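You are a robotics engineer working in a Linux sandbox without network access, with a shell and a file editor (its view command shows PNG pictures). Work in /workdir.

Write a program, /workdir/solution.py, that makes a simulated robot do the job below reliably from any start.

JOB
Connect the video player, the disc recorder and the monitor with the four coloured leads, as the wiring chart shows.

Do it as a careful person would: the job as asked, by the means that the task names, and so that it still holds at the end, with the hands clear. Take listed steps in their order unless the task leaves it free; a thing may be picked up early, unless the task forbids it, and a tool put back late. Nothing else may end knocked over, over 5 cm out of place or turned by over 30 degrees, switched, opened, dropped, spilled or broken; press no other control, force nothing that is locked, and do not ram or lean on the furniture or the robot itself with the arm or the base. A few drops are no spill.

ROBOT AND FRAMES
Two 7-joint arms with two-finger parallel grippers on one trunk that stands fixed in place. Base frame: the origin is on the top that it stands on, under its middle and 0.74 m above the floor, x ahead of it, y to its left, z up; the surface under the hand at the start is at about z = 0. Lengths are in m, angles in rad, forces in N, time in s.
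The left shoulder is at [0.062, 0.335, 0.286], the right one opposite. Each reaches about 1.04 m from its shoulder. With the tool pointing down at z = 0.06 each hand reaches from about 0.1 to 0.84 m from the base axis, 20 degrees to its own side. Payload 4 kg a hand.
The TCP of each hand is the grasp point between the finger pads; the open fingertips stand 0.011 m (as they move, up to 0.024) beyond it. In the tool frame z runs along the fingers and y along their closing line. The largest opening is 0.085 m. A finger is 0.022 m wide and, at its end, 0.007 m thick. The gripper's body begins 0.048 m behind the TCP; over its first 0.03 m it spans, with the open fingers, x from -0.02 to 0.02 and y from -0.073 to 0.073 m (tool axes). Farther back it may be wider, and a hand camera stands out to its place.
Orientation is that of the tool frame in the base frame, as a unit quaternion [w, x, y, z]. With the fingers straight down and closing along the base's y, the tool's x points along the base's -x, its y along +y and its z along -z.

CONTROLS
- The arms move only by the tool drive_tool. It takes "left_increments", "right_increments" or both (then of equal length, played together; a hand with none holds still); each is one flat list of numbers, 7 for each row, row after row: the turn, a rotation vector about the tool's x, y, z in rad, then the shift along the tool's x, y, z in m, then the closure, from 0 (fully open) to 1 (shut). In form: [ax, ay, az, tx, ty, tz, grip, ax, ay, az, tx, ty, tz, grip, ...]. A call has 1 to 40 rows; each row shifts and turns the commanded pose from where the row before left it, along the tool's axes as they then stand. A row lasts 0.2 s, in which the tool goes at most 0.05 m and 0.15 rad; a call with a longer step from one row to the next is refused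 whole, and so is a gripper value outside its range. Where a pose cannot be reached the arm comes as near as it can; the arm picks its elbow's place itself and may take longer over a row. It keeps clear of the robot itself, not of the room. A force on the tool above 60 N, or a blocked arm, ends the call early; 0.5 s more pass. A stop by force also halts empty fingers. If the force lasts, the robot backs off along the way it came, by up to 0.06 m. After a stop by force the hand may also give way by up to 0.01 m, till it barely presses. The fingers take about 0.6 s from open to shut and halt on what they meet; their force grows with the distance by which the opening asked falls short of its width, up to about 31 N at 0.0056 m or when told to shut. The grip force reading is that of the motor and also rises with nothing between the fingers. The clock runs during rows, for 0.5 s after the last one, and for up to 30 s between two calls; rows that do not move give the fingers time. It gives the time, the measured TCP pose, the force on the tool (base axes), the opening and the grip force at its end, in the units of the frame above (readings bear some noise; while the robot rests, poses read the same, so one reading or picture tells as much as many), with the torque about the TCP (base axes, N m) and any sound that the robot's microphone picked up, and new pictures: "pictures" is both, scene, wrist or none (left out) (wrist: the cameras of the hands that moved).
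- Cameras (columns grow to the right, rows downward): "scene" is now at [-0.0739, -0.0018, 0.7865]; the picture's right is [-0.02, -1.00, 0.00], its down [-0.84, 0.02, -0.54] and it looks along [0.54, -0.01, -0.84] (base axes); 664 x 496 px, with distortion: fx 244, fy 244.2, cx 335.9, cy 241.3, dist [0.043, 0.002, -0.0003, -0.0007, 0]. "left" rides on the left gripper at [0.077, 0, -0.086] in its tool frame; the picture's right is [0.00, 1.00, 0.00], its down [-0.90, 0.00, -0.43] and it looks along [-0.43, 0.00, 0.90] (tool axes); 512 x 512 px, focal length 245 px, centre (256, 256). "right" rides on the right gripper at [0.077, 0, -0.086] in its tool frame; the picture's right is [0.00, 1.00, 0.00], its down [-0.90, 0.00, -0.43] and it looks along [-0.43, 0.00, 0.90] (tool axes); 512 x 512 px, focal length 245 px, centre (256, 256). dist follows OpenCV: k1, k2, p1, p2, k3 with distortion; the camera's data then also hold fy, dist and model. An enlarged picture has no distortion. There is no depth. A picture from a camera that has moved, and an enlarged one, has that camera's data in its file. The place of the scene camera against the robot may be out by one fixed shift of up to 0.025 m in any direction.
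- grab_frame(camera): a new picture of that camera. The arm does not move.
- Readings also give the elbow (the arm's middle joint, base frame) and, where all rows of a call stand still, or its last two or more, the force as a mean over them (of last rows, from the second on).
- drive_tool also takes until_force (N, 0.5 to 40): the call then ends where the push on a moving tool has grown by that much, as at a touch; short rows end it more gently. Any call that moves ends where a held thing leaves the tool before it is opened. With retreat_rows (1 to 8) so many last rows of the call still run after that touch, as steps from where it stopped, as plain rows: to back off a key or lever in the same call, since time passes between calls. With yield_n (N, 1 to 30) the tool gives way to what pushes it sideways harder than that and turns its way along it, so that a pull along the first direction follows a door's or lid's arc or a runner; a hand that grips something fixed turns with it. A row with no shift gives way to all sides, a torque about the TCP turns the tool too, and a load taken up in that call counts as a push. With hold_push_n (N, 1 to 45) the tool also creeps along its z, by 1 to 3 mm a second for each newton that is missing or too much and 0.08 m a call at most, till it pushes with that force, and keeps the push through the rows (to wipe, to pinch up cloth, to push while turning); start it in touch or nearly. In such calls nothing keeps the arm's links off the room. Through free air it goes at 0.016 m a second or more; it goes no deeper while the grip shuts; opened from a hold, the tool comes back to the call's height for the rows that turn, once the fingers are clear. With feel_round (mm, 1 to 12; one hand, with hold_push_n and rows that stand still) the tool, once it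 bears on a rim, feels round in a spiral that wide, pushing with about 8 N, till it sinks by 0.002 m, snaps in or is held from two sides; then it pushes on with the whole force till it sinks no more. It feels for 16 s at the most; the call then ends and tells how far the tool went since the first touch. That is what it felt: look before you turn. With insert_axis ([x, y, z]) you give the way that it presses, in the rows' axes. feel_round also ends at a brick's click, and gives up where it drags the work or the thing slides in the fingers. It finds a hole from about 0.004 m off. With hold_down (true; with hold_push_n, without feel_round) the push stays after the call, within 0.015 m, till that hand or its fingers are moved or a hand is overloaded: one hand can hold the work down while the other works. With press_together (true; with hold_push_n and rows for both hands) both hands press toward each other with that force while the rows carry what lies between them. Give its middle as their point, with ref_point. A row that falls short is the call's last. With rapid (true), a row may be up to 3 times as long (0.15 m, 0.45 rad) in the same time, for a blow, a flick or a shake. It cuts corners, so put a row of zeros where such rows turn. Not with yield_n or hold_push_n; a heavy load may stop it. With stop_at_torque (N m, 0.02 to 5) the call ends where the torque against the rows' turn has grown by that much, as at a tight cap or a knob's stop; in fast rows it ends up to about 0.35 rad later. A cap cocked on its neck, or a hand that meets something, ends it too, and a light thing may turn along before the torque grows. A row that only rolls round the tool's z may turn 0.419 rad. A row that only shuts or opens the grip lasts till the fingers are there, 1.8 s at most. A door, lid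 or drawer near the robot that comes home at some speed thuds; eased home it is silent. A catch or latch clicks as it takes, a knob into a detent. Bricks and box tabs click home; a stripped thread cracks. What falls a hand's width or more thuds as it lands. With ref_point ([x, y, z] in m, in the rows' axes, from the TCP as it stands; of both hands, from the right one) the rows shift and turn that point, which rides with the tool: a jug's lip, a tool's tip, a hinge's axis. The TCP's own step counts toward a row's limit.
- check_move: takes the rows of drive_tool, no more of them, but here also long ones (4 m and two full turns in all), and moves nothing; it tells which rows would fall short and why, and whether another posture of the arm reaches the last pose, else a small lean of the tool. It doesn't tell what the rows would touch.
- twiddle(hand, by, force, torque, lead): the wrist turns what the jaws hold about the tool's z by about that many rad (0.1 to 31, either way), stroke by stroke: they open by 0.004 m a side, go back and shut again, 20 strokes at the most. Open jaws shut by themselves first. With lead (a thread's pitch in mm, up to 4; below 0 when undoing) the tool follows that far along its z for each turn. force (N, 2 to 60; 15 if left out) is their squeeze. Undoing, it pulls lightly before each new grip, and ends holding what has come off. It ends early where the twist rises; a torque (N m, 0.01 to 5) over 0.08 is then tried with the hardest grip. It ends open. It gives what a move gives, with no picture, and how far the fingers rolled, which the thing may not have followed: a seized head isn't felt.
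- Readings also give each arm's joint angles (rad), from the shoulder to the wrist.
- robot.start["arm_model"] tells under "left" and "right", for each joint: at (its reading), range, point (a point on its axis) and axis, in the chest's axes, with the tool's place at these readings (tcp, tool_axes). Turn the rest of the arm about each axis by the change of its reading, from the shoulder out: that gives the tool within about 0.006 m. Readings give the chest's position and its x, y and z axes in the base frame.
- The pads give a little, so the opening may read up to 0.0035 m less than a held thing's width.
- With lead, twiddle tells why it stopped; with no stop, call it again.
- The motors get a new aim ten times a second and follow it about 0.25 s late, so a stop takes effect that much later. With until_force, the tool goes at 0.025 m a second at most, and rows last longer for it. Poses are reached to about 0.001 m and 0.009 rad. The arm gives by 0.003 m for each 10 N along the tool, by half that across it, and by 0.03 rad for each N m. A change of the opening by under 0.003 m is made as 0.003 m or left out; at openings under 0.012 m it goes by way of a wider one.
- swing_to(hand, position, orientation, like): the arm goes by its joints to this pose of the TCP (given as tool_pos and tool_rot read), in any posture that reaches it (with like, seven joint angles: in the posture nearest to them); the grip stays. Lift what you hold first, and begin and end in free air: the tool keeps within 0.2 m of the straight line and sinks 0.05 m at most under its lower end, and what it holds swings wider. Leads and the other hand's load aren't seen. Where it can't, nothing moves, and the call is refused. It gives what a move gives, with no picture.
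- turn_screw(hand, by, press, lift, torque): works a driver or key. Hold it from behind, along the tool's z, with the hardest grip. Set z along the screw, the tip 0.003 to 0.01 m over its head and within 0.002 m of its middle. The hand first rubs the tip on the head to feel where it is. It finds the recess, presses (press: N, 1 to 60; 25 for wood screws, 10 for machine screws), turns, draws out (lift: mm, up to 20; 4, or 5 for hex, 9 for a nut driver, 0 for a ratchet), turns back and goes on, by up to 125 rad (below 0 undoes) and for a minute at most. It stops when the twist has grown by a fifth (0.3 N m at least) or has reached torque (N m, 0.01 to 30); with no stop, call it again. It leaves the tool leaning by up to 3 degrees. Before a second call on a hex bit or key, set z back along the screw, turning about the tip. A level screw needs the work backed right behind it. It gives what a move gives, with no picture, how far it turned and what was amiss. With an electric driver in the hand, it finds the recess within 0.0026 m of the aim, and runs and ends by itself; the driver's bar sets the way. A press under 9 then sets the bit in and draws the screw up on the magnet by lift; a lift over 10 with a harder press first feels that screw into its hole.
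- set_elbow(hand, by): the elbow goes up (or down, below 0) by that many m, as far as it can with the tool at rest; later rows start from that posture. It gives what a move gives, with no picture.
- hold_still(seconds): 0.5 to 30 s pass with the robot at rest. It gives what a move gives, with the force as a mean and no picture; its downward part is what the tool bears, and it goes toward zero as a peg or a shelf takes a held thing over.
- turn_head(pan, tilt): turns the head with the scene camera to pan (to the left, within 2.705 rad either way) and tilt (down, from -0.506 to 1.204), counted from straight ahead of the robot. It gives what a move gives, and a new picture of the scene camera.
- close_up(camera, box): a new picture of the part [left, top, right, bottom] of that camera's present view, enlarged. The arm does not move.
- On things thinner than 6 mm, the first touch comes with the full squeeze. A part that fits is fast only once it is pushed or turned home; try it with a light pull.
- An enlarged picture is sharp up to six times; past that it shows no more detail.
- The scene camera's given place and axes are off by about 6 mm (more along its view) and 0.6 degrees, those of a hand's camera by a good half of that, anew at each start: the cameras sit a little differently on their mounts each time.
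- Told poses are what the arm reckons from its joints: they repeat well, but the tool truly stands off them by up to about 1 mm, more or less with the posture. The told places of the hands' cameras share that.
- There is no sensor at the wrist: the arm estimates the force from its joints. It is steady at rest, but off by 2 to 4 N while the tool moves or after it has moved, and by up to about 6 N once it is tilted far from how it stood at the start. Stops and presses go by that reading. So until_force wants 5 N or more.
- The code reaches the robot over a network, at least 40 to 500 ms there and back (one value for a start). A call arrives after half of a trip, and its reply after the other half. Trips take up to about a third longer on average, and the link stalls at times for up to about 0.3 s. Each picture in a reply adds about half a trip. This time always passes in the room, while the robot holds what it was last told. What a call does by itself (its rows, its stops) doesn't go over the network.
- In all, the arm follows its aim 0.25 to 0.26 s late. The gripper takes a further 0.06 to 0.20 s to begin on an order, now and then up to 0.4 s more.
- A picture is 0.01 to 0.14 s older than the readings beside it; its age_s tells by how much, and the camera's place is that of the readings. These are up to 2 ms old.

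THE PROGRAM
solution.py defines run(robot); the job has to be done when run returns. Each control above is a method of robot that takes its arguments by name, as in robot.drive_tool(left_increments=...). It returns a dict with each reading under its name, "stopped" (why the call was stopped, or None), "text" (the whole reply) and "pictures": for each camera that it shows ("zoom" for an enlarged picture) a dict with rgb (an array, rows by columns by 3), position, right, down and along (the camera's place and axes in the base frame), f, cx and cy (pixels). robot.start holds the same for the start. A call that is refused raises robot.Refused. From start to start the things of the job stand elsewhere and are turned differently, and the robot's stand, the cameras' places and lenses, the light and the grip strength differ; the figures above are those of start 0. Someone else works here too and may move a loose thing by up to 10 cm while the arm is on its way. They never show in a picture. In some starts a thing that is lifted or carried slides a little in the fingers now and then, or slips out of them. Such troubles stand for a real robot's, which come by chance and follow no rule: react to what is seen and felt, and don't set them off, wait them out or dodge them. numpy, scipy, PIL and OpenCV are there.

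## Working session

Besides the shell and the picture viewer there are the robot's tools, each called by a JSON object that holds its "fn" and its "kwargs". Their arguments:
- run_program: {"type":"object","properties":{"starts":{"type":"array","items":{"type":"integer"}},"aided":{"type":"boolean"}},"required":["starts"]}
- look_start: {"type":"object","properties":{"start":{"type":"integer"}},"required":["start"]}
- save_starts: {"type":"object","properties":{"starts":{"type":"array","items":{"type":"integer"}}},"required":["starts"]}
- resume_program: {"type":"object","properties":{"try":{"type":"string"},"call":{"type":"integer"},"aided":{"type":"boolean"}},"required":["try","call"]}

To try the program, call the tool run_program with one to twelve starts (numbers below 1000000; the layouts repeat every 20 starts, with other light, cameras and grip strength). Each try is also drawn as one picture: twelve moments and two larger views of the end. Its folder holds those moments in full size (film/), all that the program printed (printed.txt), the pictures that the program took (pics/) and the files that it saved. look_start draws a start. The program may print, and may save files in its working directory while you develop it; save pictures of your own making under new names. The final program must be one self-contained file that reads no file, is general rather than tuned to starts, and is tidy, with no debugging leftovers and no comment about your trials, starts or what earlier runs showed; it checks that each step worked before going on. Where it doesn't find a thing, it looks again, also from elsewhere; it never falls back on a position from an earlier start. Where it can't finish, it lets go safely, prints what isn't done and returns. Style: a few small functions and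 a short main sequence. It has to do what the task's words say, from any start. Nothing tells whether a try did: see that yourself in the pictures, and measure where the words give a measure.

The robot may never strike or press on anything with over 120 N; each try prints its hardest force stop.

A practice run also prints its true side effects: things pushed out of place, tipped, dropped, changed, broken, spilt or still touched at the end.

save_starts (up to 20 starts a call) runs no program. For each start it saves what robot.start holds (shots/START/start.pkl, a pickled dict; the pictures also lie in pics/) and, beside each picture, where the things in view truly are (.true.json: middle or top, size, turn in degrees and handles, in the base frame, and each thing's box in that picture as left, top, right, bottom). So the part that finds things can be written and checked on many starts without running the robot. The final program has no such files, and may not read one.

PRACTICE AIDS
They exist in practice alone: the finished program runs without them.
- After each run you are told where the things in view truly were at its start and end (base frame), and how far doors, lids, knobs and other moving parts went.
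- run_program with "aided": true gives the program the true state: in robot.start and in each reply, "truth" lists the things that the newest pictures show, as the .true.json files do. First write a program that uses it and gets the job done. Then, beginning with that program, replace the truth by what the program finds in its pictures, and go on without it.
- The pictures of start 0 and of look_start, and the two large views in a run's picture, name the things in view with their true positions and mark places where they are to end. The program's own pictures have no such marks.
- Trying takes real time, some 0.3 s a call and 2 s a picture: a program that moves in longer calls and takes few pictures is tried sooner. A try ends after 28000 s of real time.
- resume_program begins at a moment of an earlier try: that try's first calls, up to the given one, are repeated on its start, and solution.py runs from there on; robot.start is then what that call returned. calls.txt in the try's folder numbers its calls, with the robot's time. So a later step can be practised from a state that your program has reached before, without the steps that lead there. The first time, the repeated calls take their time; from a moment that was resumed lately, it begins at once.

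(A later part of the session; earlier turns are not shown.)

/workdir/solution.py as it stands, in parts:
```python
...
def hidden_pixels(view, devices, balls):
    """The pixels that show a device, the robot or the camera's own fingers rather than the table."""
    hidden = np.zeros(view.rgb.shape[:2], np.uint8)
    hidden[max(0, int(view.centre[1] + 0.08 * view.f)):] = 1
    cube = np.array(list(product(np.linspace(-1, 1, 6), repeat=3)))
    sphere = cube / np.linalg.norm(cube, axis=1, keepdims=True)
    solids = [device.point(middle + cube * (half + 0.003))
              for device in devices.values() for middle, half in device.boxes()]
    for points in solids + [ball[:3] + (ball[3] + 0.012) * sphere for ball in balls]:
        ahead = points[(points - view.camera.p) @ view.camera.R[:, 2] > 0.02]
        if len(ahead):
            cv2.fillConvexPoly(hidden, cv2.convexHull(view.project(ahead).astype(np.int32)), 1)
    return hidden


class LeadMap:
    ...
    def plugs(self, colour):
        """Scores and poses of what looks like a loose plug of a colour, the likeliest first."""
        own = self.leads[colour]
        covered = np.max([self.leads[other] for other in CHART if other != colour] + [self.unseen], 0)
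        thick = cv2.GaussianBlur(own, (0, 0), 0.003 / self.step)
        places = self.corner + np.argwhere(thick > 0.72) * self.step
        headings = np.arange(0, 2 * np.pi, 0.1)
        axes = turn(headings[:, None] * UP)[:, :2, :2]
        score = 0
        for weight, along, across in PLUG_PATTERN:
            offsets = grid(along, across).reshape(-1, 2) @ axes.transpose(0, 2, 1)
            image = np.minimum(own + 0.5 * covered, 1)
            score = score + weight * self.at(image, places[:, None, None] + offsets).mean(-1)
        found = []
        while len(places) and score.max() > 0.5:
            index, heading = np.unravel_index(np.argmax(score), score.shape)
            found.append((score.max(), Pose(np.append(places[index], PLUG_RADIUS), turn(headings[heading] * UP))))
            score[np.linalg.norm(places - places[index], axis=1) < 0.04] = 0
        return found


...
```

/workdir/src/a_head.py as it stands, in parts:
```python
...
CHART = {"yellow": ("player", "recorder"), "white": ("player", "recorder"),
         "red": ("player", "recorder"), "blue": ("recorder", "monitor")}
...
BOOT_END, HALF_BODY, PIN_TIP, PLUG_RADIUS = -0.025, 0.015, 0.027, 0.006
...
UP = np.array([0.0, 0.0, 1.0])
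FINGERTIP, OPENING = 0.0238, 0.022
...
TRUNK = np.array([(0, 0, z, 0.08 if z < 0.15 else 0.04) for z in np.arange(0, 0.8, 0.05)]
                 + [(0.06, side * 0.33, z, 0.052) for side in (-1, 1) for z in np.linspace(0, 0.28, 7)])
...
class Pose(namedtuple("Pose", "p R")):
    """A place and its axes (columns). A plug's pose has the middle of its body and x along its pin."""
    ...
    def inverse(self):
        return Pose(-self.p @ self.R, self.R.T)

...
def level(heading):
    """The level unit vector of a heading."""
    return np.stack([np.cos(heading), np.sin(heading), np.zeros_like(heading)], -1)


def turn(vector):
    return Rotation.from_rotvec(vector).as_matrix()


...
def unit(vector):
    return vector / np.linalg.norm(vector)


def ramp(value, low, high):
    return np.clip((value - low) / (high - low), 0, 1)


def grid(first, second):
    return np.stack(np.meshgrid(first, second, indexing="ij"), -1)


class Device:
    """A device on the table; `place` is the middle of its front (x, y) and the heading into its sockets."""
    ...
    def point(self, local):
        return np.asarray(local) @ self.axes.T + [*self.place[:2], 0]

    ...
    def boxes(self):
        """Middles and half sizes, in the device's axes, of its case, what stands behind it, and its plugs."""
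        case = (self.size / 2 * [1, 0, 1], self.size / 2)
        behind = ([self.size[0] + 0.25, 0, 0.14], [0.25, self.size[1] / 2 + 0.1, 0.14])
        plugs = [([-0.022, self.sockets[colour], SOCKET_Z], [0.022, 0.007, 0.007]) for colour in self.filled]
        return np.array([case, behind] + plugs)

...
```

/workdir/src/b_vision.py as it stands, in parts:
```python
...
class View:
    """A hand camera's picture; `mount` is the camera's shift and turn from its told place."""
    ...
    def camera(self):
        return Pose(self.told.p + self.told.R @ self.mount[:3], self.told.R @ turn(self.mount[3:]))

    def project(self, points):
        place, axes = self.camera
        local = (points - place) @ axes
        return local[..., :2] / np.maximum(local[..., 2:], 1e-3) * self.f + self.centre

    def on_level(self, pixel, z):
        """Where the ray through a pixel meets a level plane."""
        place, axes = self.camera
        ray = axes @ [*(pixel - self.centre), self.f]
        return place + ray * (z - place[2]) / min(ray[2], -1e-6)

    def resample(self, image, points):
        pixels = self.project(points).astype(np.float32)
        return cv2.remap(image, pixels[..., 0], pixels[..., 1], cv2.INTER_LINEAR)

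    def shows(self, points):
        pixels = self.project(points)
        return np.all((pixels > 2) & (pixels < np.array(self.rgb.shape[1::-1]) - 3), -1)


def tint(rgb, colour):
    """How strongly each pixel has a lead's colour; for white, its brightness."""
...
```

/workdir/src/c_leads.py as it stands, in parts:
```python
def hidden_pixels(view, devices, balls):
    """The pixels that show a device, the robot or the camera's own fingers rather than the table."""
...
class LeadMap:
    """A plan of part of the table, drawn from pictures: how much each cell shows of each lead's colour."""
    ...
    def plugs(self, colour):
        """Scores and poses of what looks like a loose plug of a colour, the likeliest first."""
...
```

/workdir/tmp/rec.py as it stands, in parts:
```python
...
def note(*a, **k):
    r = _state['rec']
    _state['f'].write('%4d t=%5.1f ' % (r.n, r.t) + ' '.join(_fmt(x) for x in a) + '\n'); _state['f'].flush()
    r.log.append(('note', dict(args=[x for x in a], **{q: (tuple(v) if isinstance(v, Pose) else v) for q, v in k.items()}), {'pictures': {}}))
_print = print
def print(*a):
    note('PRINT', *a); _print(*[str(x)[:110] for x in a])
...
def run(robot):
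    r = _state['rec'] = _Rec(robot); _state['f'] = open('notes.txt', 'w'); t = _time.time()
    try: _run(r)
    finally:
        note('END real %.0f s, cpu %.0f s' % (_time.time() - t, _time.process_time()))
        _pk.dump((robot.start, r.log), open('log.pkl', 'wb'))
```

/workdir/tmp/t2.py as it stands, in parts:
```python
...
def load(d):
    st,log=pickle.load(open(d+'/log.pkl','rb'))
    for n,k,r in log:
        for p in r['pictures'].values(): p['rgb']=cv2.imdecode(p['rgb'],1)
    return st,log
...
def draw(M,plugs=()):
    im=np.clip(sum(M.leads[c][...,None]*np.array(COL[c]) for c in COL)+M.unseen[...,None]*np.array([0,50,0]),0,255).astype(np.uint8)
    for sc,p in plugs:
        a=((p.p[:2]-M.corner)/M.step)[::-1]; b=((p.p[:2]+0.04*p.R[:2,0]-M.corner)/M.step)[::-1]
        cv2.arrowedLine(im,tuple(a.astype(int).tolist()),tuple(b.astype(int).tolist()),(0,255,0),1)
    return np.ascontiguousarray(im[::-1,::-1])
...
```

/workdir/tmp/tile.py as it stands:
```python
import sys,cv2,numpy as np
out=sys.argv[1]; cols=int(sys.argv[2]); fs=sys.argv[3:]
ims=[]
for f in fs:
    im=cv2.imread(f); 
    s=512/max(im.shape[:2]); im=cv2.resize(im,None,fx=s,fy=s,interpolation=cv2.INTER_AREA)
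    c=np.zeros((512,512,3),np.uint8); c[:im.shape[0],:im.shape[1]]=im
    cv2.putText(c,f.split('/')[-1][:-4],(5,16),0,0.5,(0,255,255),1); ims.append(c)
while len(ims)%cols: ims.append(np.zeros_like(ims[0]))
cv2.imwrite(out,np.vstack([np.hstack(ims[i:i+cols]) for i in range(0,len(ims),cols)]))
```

```bash
cd /workdir; cut -c1-210 runs/010_start1/notes.txt | grep -v follow | head -90; for s in 2 4 7; do grep -h "END\|push" runs/010_start$s/notes.txt | cut -c1-150; done
```

```text
  20 t= 41.5 survey 6 23 0.238 {recorder:[0.461 -0.0718 -0.0411] player:[0.442 0.275 -0.0350] monitor:[0.440 -0.349 -0.0144]} [[0.0001 0.0019 -0.0016 -0.0013 0.0050 0.0069] [0.0017 0.0003 0.0014 0.0004 0.0095 0
  22 t= 41.5 job red player right 0.858 0.350 -0.0000 [0.298 0.330 0.0060] 86 [0.784 1.034 -0.864 1.230 -2.297 -0.863 -0.194] [0.867 0.771 -0.526 1.565 -2.263 -0.976 -1.830]
  25 t= 57.4 hover 1.334 [0.298 0.333 0.0060] 86 0.0110
  27 t= 60.3 down [0.0008 -0.0003 0.0002] [-0.300 -0.100 -1.300]
  28 t= 61.5 gripped 0.0122
  35 t= 78.4 brace [0.567 0.130 0.123] [0.0001 -0.0003 0.0001] [-8.100 4.500 26] None
  37 t= 80.1 standoff 0.550 [0.0004 0.0005 -0.0000]
  39 t= 85.4    [drive_tool] stopped in row 10 (right hand): it sank and bears again, or is held from two sides; the commanded pose is now the measured one | heard snap
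  39 t= 85.4 push snap [0.0040 0.0010 0.0001] [0.0127 0.0002 -0.0002] [-11 -0.950 1.300]
  48 t=100.4 job white player left -2.168 0.200 0.250 [0.370 0.237 0.0060] 92 [0.897 0.463 0.559 2.126 -0.0866 0.697 1.233] [0.652 0.402 -0.107 2.192 0.618 0.655 1.937]
  50 t=106.8 hover 1.310 [0.371 0.232 0.0060] 86 0.0071
  52 t=109.6 down [0.0001 0.0004 0.0002] [-0.900 -1.500 0.800]
  53 t=110.8 gripped 0.0115
  61 t=126.8 brace [0.570 0.172 0.125] [0.0004 0.0000 -0.0005] [-7.200 -7.900 25] None
  63 t=128.4 standoff 0.538 [-0.0000 -0.0007 0.0000]
  65 t=133.6    [drive_tool] stopped in row 10 (left hand): it sank and bears again, or is held from two sides; the commanded pose is now the measured one | heard snap
  65 t=133.6 push snap [0.0002 0.0016 0.0001] [0.0124 0.0000 -0.0002] [-10 2.380 1.620]
  73 t=145.3 job yellow player left -1.845 0.200 0.250 [0.370 0.324 0.0060] 103 [0.617 0.426 0.518 2.180 -0.0315 0.657 1.236] [0.509 0.358 -0.124 2.280 0.691 0.587 1.980]
  76 t=152.8 PRINT Setback: the yellow plug is not where it was
  79 t=156.6 skip yellow recorder [0.426 -0.106 0.0060] -85 0.0096
  79 t=156.6 skip white recorder [0.405 -0.166 0.0060] -74 0.0219
  79 t=156.6 job red recorder left -2.694 0.350 0.0000 [0.306 -0.135 0.0060] -51 [0.990 0.558 -0.210 1.930 0.574 0.377 2.368] [1.197 0.591 0.204 1.816 0.333 0.576 1.879]
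  81 t=162.5 hover 1.345 [0.307 -0.137 0.0060] -51 0.0109
  83 t=165.2 down [0.0001 0.0000 -0.0001] [1.800 2.200 0.700]
  84 t=166.5 gripped 0.0122
  92 t=180.6 brace [0.591 -0.0721 0.133] [0.0001 -0.0002 0.0003] [-7.400 -4.400 25] None
  94 t=182.2 standoff 0.651 [0.0004 -0.0002 0.0000]
  96 t=188.4    [drive_tool] stopped in row 10 (left hand): it sank and bears again, or is held from two sides; the commanded pose is now the measured one | heard snap
  96 t=188.4 push snap [0.0093 0.0003 -0.0010] [0.0168 -0.0012 -0.0005] [-13 1.510 1.550]
 105 t=200.9 skip yellow recorder [0.426 -0.106 0.0060] -85 0.0094
 105 t=200.9 skip white recorder [0.405 -0.168 0.0060] -74 0.0238
 105 t=200.9 job blue monitor left -0.648 0.350 0.0000 [0.206 -0.229 0.0060] -85 [0.770 0.797 -0.818 1.740 0.947 0.617 2.566] [1.253 0.970 -0.0042 0.991 0.378 1.093 1.740]
 107 t=206.7 hover 1.403 [0.205 -0.234 0.0060] -85 0.0110
 109 t=209.5 down [-0.0004 0.0006 0.0002] [-0.600 0.900 -1.500]
 110 t=210.7 gripped 0.0122
 119 t=231.7 brace [0.501 -0.280 0.258] [0.0000 0.0000 0.0001] [-5.900 -1.800 25] None
 121 t=233.3 standoff 0.600 [0.0005 -0.0003 -0.0000]
 123 t=238.4    [drive_tool] stopped in row 10 (left hand): it sank and bears again, or is held from two sides; the commanded pose is now the measured one | heard snap
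 123 t=238.4 push snap [0.0040 -0.0001 -0.0001] [0.0111 -0.0008 -0.0002] [-9.560 2.390 0.620]
 132 t=252.0 skip yellow recorder [0.426 -0.106 0.0060] -85 0.0096
 132 t=252.0 skip white recorder [0.405 -0.168 0.0060] -74 0.0236
 132 t=252.0 job blue recorder right -1.564 0.200 -0.0000 [0.222 0.0690 0.0060] 97 [0.349 0.795 -1.153 2.029 -2.142 -0.775 -0.347] [0.341 0.420 -0.407 2.154 -2.525 -0.531 -1.271]
 134 t=258.5 hover 1.349 [0.222 0.0695 0.0060] 97 -0.0085
 135 t=259.6 PRINT Setback: there is no room for the fingers at the blue plug
 139 t=268.8 skip yellow recorder [0.424 -0.108 0.0060] -85 0.0096
 139 t=268.8 job white recorder right -2.569 0.350 -0.0000 [0.404 -0.168 0.0060] -74 [0.988 0.565 0.374 1.934 0.178 0.811 1.072] [0.908 0.500 -0.0780 2.000 0.671 0.553 1.566]
 141 t=274.4 hover 1.473 [0.404 -0.171 0.0060] -74 0.0208
 143 t=277.1 down [-0.0004 -0.0004 0.0002] [-0.500 0.500 -0.200]
 144 t=278.2 gripped 0.0122
 152 t=292.4 brace [0.523 -0.0103 0.135] [-0.0001 -0.0003 -0.0000] [-8.900 6.000 26] None
 154 t=294.0 standoff 0.394 [-0.0005 -0.0000 0.0000]
 156 t=299.4    [drive_tool] stopped in row 10 (right hand): it sank and bears again, or is held from two sides; the commanded pose is now the measured one | heard snap
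 156 t=299.4 push snap [0.0063 0.0008 0.0003] [0.0131 -0.0001 0.0001] [-12 -0.940 2.770]
 165 t=311.6 skip yellow recorder [0.424 -0.108 0.0060] -85 0.0094
 165 t=311.6 job yellow player left -1.847 0.200 0.250 [0.370 0.324 0.0060] 103 [0.617 0.426 0.518 2.180 -0.0315 0.657 1.236] [0.509 0.358 -0.124 2.280 0.691 0.587 1.980]
 168 t=318.9 PRINT Setback: the yellow plug is not where it was
 171 t=322.6 skip yellow recorder [0.424 -0.108 0.0060] -85 0.0081
 171 t=322.6 job blue recorder left -1.140 0.350 0.0000 [0.222 0.0690 0.0060] 97 [1.234 0.555 0.147 1.917 0.0465 1.006 0.314] [0.930 0.717 -0.320 1.596 0.736 0.836 1.523]
 173 t=330.6 hover 1.366 [0.223 0.0690 0.0060] 97 -0.0055
 174 t=331.8 PRINT Setback: there is no room for the fingers at the blue plug
 177 t=338.0 skip yellow recorder [0.424 -0.108 0.0060] -85 0.0079
 177 t=338.0 skip yellow player [0.370 0.324 0.0060] 103 0.0072
 177 t=338.0 skip blue recorder [0.222 0.0705 0.0060] 97 0.0096
 179 t=338.0 PRINT Not done: the yellow plug is not in the player.
 179 t=338.0 PRINT Not done: the yellow plug is not in the recorder.
 179 t=338.0 PRINT Not done: the blue plug is not in the recorder.
 179 t=338.0 END real 525 s, cpu 25 s
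  39 t= 71.0 push snap [0.0081 -0.0005 0.0018] [0.0146 0.0011 0.0020] [-13 -3.160 3.050]
  63 t=111.6 push snap [0.0052 -0.0002 0.0000] [0.0132 0.0014 0.0001] [-13 -3.830 2.190]
  88 t=155.8 push snap [0.0083 -0.0006 -0.0010] [0.0145 0.0005 -0.0008] [-14 -0.0900 1.670]
 120 t=216.3 push snap [0.0057 0.0016 -0.0011] [0.0152 -0.0025 -0.0008] [-9.230 3.080 1.880]
 146 t=265.7 push snap [0.0101 -0.0002 0.0002] [0.0144 -0.0002 0.0002] [-15 -0.650 3.090]
 157 t=278.2 END real 454 s, cpu 20 s
  40 t= 79.8 push snap [0.0044 0.0013 0.0008] [0.0112 0.0003 0.0008] [-8.960 -0.630 0.980]
  78 t=151.6 push snap [0.0064 -0.0003 -0.0005] [0.0132 -0.0001 -0.0007] [-14 -0.370 1.550]
 140 t=272.2 END real 369 s, cpu 28 s
  38 t= 84.1 push snap [0.0081 -0.0000 0.0004] [0.0169 0.0003 0.0002] [-14 -1.990 2.710]
  88 t=190.9 push snap [0.0105 -0.0004 0.0001] [0.0174 0.0003 0.0003] [-15 0.630 2.470]
 133 t=281.3 push snap [0.0030 -0.0012 -0.0015] [0.0127 -0.0015 -0.0015] [-10 1.770 1.980]
 144 t=295.3 END real 406 s, cpu 28 s
```

View /workdir/runs/010_start1/film.png

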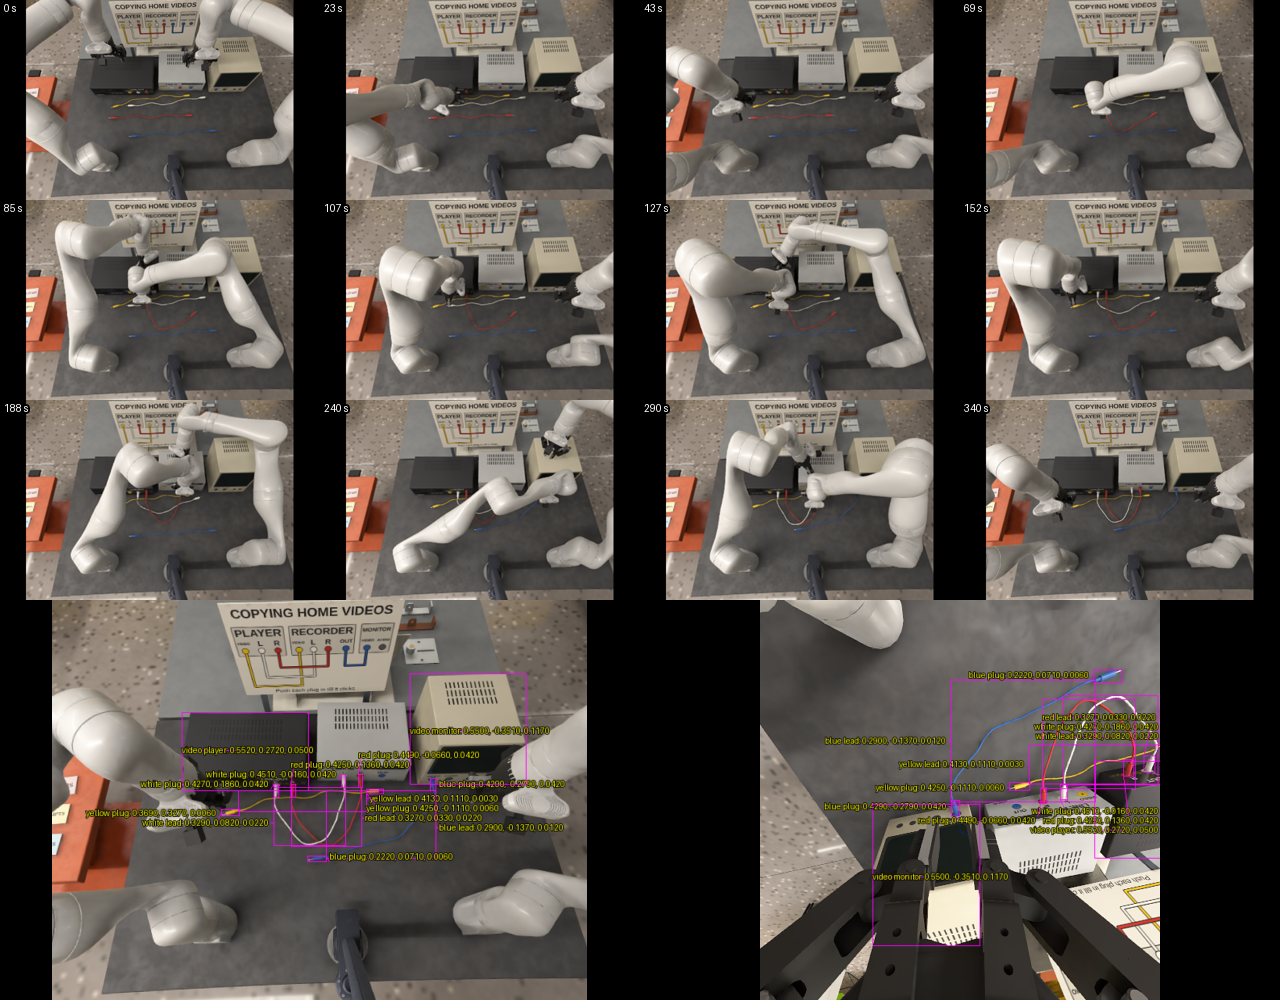

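```bash
cd /workdir; sed -i "s/dict(args=\[x for x in a\]/dict(args=[str(x) if isinstance(x, Exception) else x for x in a]/" tmp/rec.py; ls runs/010_start4/pics | grep zoom.png | tr '\n' ' '; python - <<'E'
import glob,json,os,subprocess
fs=[]
for s in (1,4,7):
    for f in sorted(glob.glob(f'runs/010_start{s}/pics/*zoom.json')):
        j=json.load(open(f))
        if j['f']<800: fs.append(f[:-4]+'png')
print(len(fs))
subprocess.run(['python','tmp/tile.py','tmp/m0.png','4']+fs[:4]+fs[5:6]+fs[9:16])
E
```

```text
033_zoom.png 037_zoom.png 043_zoom.png 050_zoom.png 053_zoom.png 067_zoom.png 075_zoom.png 082_zoom.png 087_zoom.png 091_zoom.png 098_zoom.png 102_zoom.png 112_zoom.png 119_zoom.png 127_zoom.png 137_zoom.png 144_zoom.png 151_zoom.png 157_zoom.png 165_zoom.png 31
```

View /workdir/tmp/m0.png

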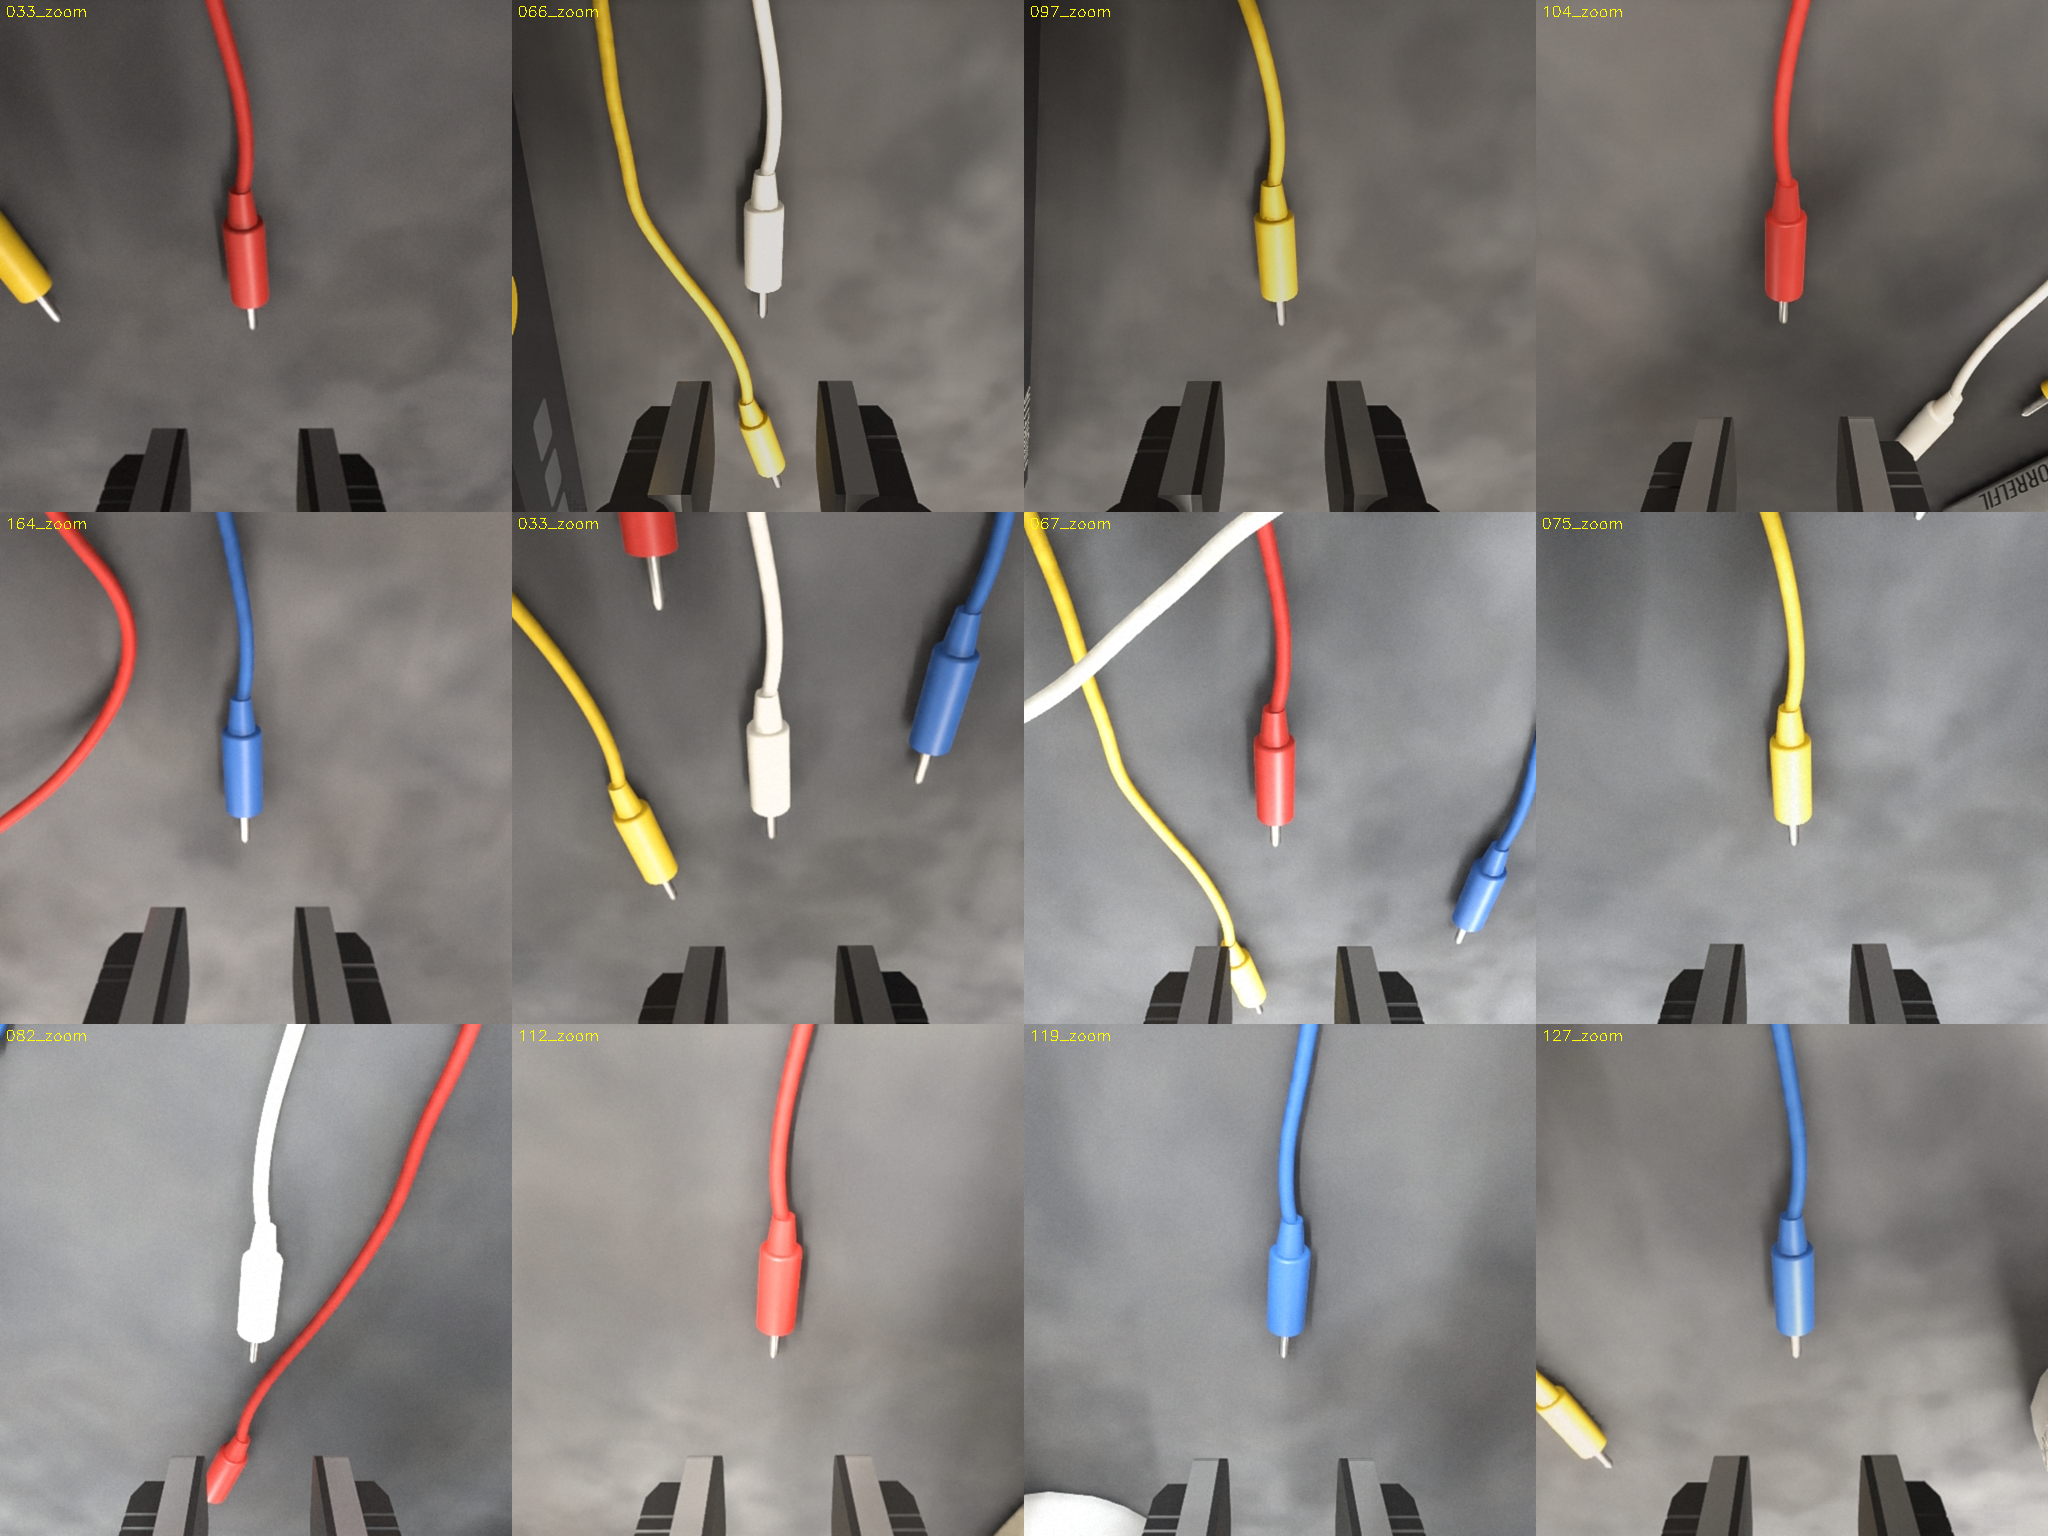

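```bash
cd /workdir; cat runs/010_start1/pics/097_zoom.json | tr -d ' \n'; cat > tmp/t3.py <<'E'
import sys; sys.path.insert(0,'tmp')
from t2 import *
ims=[]
devs={n:Device(n,p) for n,p in dict(recorder=[0.461,-0.0718,-0.0411],player=[0.442,0.275,-0.0350],monitor=[0.440,-0.349,-0.0144]).items()}
for f,c in (('runs/010_start1/pics/097_zoom','yellow'),('runs/010_start1/pics/164_zoom','blue'),('runs/010_start4/pics/067_zoom','red'),('runs/010_start4/pics/075_zoom','yellow'),('runs/010_start4/pics/119_zoom','blue')):
    j=json.load(open(f+'.json')); j['rgb']=cv2.imread(f+'.png')[...,::-1]
    v=View(j,'left',np.zeros(6)); p=v.on_level(np.array([256,256.]),0.006)
    M=LeadMap([(v,hidden_pixels(v,devs if 'start1' in f else {},TRUNK))],p,(0.07,0.07),0.0005)
    P=M.plugs(c); print([round(s,2) for s,_ in P]); ims.append(draw(M,P))
cv2.imwrite('tmp/m0.png',np.hstack([i[:280,:280] for i in ims]))
E
python tmp/t3.py
```

```text
{"position":[0.3942,0.2252,0.175],"right":[-0.975,-0.2223,0.004],"down":[-0.1753,0.7797,0.601],"along":[-0.1367,0.5853,-0.7992],"f":627.9,"cx":256.0,"cy":325.1,"age_s":0.107}[]
[np.float32(1.35)]
[np.float32(1.06)]
[]
[np.float32(1.38)]
```

View /workdir/tmp/m0.png

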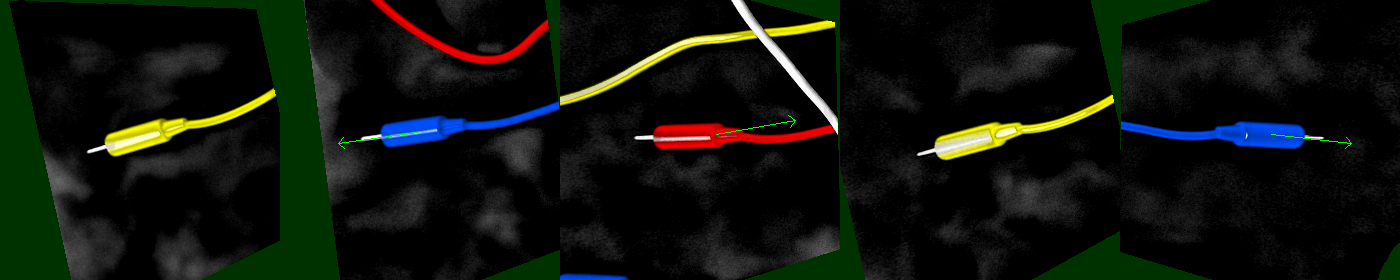

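```bash
cd /workdir; cat > src/c_leads.py <<'E'
def hidden_pixels(view, devices, balls):
    """The pixels that show a device, the robot or the camera's own fingers rather than the table."""
    hidden = np.zeros(view.rgb.shape[:2], np.uint8)
    hidden[max(0, int(view.centre[1] + 0.08 * view.f)):] = 1
    cube = np.array(list(product(np.linspace(-1, 1, 6), repeat=3)))
    sphere = cube / np.linalg.norm(cube, axis=1, keepdims=True)
    solids = [device.point(middle + cube * (half + 0.003))
              for device in devices.values() for middle, half in device.boxes()]
    for points in solids + [ball[:3] + (ball[3] + 0.012) * sphere for ball in balls]:
        ahead = points[(points - view.camera.p) @ view.camera.R[:, 2] > 0.02]
        if len(ahead):
            cv2.fillConvexPoly(hidden, cv2.convexHull(view.project(ahead).astype(np.int32)), 1)
    return hidden


def lead_shares(rgb, seen, step):
    """How much each cell of a plan of the table shows of each lead, from 0 to 1."""
    wide, narrow = (int(size / step) | 1 for size in (0.05, 0.007))
    window = cv2.getStructuringElement(cv2.MORPH_ELLIPSE, (narrow, narrow))
    rgb = np.where(seen[..., None], rgb, np.median(rgb[seen], 0) if seen.any() else 0)
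    table = cv2.medianBlur(np.clip(rgb, 0, 255).astype(np.uint8), wide).astype(np.float32)
    # Closing fills in the glints on a plug, which would pass for white.
    shares = {colour: cv2.morphologyEx(ramp(tint(rgb, colour), 0.1, 0.35), cv2.MORPH_CLOSE, window)
              for colour in CHART if colour != "white"}
    rise = np.maximum((rgb - table).min(-1), 0) * ramp(np.max(list(shares.values()), 0), 0.7, 0.3)
    shares["white"] = rise / np.maximum(cv2.dilate(rise, window), 15 + 0.5 * table.min(-1))
    return shares


class LeadMap:
    """A plan of part of the table with the leads on it, drawn from (view, hidden pixels) pairs."""

    # Where a plug's colour is expected (weight above zero) and where not: weight, places along and across it.
    PATTERN = [(1.0, np.linspace(-0.014, 0.014, 6), [-0.0042, 0.0042]),
               (0.5, [-0.021, -0.027], [0.0]),
               (-1.0, np.linspace(-0.03, 0.015, 6), [-0.012, 0.012]),
               (-0.5, [0.021, 0.025], [-0.004, 0.004]),
               (-0.5, [0.033, 0.037], [-0.004, 0.0, 0.004])]

    def __init__(self, views, middle, half_size, step):
        self.corner, self.step = np.subtract(middle[:2], half_size), step
        cells = self.corner + grid(*[np.arange(0, 2 * half, step) for half in half_size])
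        points = np.insert(cells, 2, PLUG_RADIUS, -1)
        nearest = np.full(cells.shape[:2], np.inf)
        self.leads = {colour: np.zeros(cells.shape[:2], np.float32) for colour in CHART}
        for view, hidden in views:
            seen = view.shows(points) & (view.resample(hidden, points) == 0)
            distance = np.where(seen, np.linalg.norm(points - view.camera.p, axis=-1), np.inf)
            better, nearest = distance < nearest, np.minimum(distance, nearest)
            for colour, share in lead_shares(view.resample(view.rgb, points), seen, step).items():
                self.leads[colour][better] = share[better]
        self.unseen = np.isinf(nearest)
        self.points = {colour: cells[share > 0.7] for colour, share in self.leads.items()}

    def plugs(self, colour):
        """Scores and poses of what looks like a loose plug of a colour, the likeliest first."""
        covered = np.max([self.leads[other] for other in CHART if other != colour] + [self.unseen], 0)
        image = np.minimum(self.leads[colour] + 0.5 * covered, 1)
        cells = np.argwhere(cv2.GaussianBlur(self.leads[colour], (0, 0), 0.003 / self.step) > 0.72)
        turns = turn(np.arange(0, 2 * np.pi, 0.1)[:, None] * UP)
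        score, found = 0, []
        for weight, along, across in self.PATTERN:
            offsets = grid(along, across).reshape(-1, 2) @ turns[:, :2, :2].transpose(0, 2, 1) / self.step
            samples = np.moveaxis(cells[:, None, None] + offsets, -1, 0)
            score = score + weight * map_coordinates(image, samples, order=1, mode="nearest").mean(-1)
        while len(cells) and score.max() > 0.85:
            cell, heading = np.unravel_index(np.argmax(score), score.shape)
            place = np.append(self.corner + cells[cell] * self.step, PLUG_RADIUS)
            found.append((score.max(), Pose(place, turns[heading])))
            score[np.linalg.norm(cells - cells[cell], axis=1) * self.step < 0.04] = 0
        return found

    def astride(self, colour, place, heading):
        """The place and opening at which the fingers stand on both sides of a lead, or None."""
        along, across = ((self.points[colour] - place[:2]) @ turn(heading * UP)[:2, :2]).T
        between = (np.abs(along) < 0.013) & (np.abs(across) < 0.035)
        if not between.any() or np.ptp(along[between]) < 0.018 or np.ptp(across[between]) > 0.038:
            return None
        aside = (across[between].max() + across[between].min()) / 2
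        return place + aside * level(heading + np.pi / 2), np.ptp(across[between]) + 0.008

    def finger_room(self, colour, place, heading, opening=OPENING):
        """The gap between the open fingertips, astride one lead at a place, and all the other leads."""
        points = np.vstack([self.points[other] for other in CHART if other != colour])
        local = np.abs((points - place[:2]) @ turn(heading * UP)[:2, :2])
        beside = local[local[:, 1] > PLUG_RADIUS]
        return (beside - [0.011, opening / 2 + 0.007]).max(1).min(initial=0.05)


def outline(view, plug):
    """Pixels just inside and just outside the edges of a plug that is seen from behind."""
    towards = (view.camera.p - plug.p) @ plug.R * [0, 1, 1]
    top = unit(towards)
    side = np.cross([1, 0, 0], top)

    def ring(along, radius, angles):
        return [along, 0, 0] + radius * (np.outer(np.sin(angles), side) + np.outer(np.cos(angles), top))

    def flank(start, end, first, last, sign):
        return np.linspace([start, 0, 0] + sign * first * side, [end, 0, 0] + sign * last * side, 6)

    edges = [ring(HALF_BODY, PLUG_RADIUS, np.linspace(-1.1, 1.1, 12)),
             ring(-HALF_BODY, PLUG_RADIUS, np.linspace(1.5, 2.3, 5)),
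             ring(-HALF_BODY, PLUG_RADIUS, -np.linspace(1.5, 2.3, 5))]
    edges += [flank(-0.013, 0.013, PLUG_RADIUS, PLUG_RADIUS, sign) for sign in (-1, 1)]
    edges += [flank(BOOT_END, -0.02, 0.003, 0.0035, sign) for sign in (-1, 1)]
    pixels = [view.project(plug.p + edge @ plug.R.T) for edge in edges]
    tangents = np.vstack([np.gradient(edge, axis=0) for edge in pixels])
    normals = tangents[:, ::-1] * [1, -1] / np.linalg.norm(tangents, axis=1, keepdims=True)
    return np.vstack(pixels), normals


def fit_plug(view, posed, spread):
    """Vary posed(x), within about `spread`, until the plug's outline lies on edges in the picture."""
    scale = view.f / np.linalg.norm(posed(0 * spread).p - view.camera.p)
    image = cv2.GaussianBlur(np.log(view.rgb + 20), (0, 0), 0.0003 * scale)

    def mismatch(x):
        pixels, normals = outline(view, posed(x * spread))
        sides = np.array([pixels + sign * 0.0005 * scale * normals for sign in (-1, 1)], np.float32)
        inside, outside = cv2.remap(image, sides[..., 0], sides[..., 1], cv2.INTER_LINEAR)
        return 0.01 * x @ x - np.tanh(np.abs(inside - outside).max(-1) / 0.5).mean()

    starts = sorted(map(np.array, product(np.linspace(-1.5, 1.5, 7), repeat=len(spread))), key=mismatch)[:4]
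    simplex = 0.3 * np.vstack([0 * spread, np.eye(len(spread))])
    best = min((minimize(mismatch, x, method="Nelder-Mead", options={"initial_simplex": x + simplex, "xatol": 0.02})
                for x in starts), key=lambda result: result.fun)
    return posed(best.x * spread), -best.fun


def fit_lying_plug(view, plug):
    return fit_plug(view, lambda x: plug @ Pose(np.array([x[0], x[1], 0]), turn(x[2] * UP)),
                    np.array([0.003, 0.0012, 0.1]))[0]


E
cat > tmp/t3.py <<'E'
import sys; sys.path.insert(0,'tmp')
from t2 import *
ims=[]
for f in sorted(glob.glob('runs/010_start*/pics/*zoom.json')):
    j=json.load(open(f))
    if j['f']>800: continue
    j['rgb']=cv2.imread(f[:-4]+'png')[...,::-1]
    v=View(j,'left',np.zeros(6)); p=v.on_level(np.array([256,256.]),0.006); t=time.time()
    M=LeadMap([(v,hidden_pixels(v,{},TRUNK))],p,(0.07,0.07),0.0005)
    P=[(s,pl,c) for c in CHART for s,pl in M.plugs(c) if np.linalg.norm(pl.p-p)<0.025]
    if len(P)!=1: print(f,'??',P); continue
    s,pl,c=P[0]; q=fit_lying_plug(v,pl); d=pl.inverse@q
    print(f[9:24],c,'%.2f'%s,d.p*1e3,'%.1f'%np.degrees(d.heading),'room %.3f'%M.finger_room(c,q.p-0.004*q.R[:,0],q.heading),'%.1fs'%(time.time()-t))
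    im=np.ascontiguousarray(j['rgb'][150:350,176:336,::-1]); im=cv2.resize(im,None,fx=1.5,fy=1.5)
    for x in outline(v,q)[0]: cv2.circle(im,tuple(((x-[176,150]+0.5)*1.5-0.5).round().astype(int).tolist()),1,(0,255,0),-1)
    ims.append(im)
cv2.imwrite('tmp/m0.png',np.vstack([np.hstack(ims[i:i+8]) for i in range(0,24,8)]))
E
python tmp/t3.py | tail -40
```

```text
start1/pics/033 red 1.48 [-1.5 -0.4  0. ] -1.4 room 0.044 0.4s
start1/pics/066 white 1.29 [ 3.4 -0.4  0. ] 4.7 room 0.005 0.3s
start1/pics/097 yellow 1.47 [-1.9  0.4  0. ] 3.6 room 0.050 0.4s
start1/pics/104 red 1.49 [-0.5  0.   0. ] -1.7 room 0.050 0.4s
start1/pics/133 blue 1.50 [-3.4 -0.8  0. ] 3.0 room 0.050 0.3s
start1/pics/164 blue 1.49 [1.1 0.2 0. ] 1.3 room 0.013 0.4s
start1/pics/172 white 1.47 [-0.7  0.9  0. ] -0.2 room 0.020 0.4s
start1/pics/200 yellow 1.46 [-0.3  0.8  0. ] 3.4 room 0.050 0.4s
start1/pics/207 blue 1.50 [3.4 0.4 0. ] 1.8 room 0.015 0.4s
start2/pics/031 red 1.50 [1.1 1.  0. ] 0.3 room 0.025 0.5s
start2/pics/062 white 1.38 [-2.8 -1.3  0. ] 2.3 room 0.004 0.3s
start2/pics/092 white 1.47 [-1.1 -0.3  0. ] -0.2 room 0.019 0.4s
start2/pics/123 red 1.50 [-0.   0.3  0. ] -5.0 room 0.019 0.4s
start2/pics/131 blue 1.50 [0.9 0.5 0. ] -1.3 room 0.050 0.3s
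start2/pics/160 blue 1.50 [-2.7  0.7  0. ] -4.1 room 0.010 0.4s
start4/pics/033 white 1.37 [-2.3 -0.6  0. ] 1.7 room 0.018 0.5s
start4/pics/067 red 1.49 [-1.6 -0.2  0. ] 5.9 room 0.016 0.3s
start4/pics/075 yellow 1.48 [-0.9 -0.3  0. ] 1.6 room 0.050 0.3s
start4/pics/082 white 1.41 [0.2 0.4 0. ] 2.0 room 0.000 0.4s
start4/pics/112 red 1.49 [-2.9 -0.4  0. ] 2.9 room 0.050 0.4s
start4/pics/119 blue 1.50 [ 0.1 -0.2  0. ] -2.1 room 0.050 0.4s
start4/pics/127 blue 1.50 [-1.2  0.3  0. ] -4.0 room 0.050 0.3s
start4/pics/137 red 1.49 [-0.5  0.8  0. ] 0.2 room 0.016 0.4s
start4/pics/144 yellow 1.47 [ 0.4 -0.3  0. ] 1.6 room 0.050 0.4s
start4/pics/151 red 1.50 [0.  0.4 0. ] 2.8 room 0.050 0.4s
start4/pics/157 blue 1.50 [-0.4 -0.7  0. ] -2.2 room 0.050 0.3s
start4/pics/165 blue 1.50 [-1.2  0.4  0. ] -4.0 room 0.050 0.4s
start7/pics/031 red 1.45 [-0.1  0.5  0. ] 4.2 room 0.043 0.4s
start7/pics/063 yellow 1.45 [ 1.7 -0.2  0. ] 1.1 room 0.033 0.4s
start7/pics/071 yellow 1.35 [ 0.9 -1.7  0. ] -2.2 room 0.034 0.3s
start7/pics/079 red 1.49 [-0.8  0.7  0. ] -3.7 room 0.038 0.4s
start7/pics/087 blue 1.38 [ 0.2 -0.2  0. ] -6.2 room 0.050 0.4s
start7/pics/096 blue 1.50 [ 0.8 -0.8  0. ] -2.4 room 0.050 0.4s
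start7/pics/125 yellow 1.44 [ 1.3 -0.8  0. ] 1.2 room 0.033 0.3s
start7/pics/132 yellow 1.44 [1.4 0.8 0. ] 3.4 room -0.010 0.3s
start7/pics/139 red 1.49 [-2.1  0.7  0. ] -4.0 room 0.037 0.4s
start7/pics/147 blue 1.45 [-2.2  0.2  0. ] -5.5 room 0.050 0.4s
```

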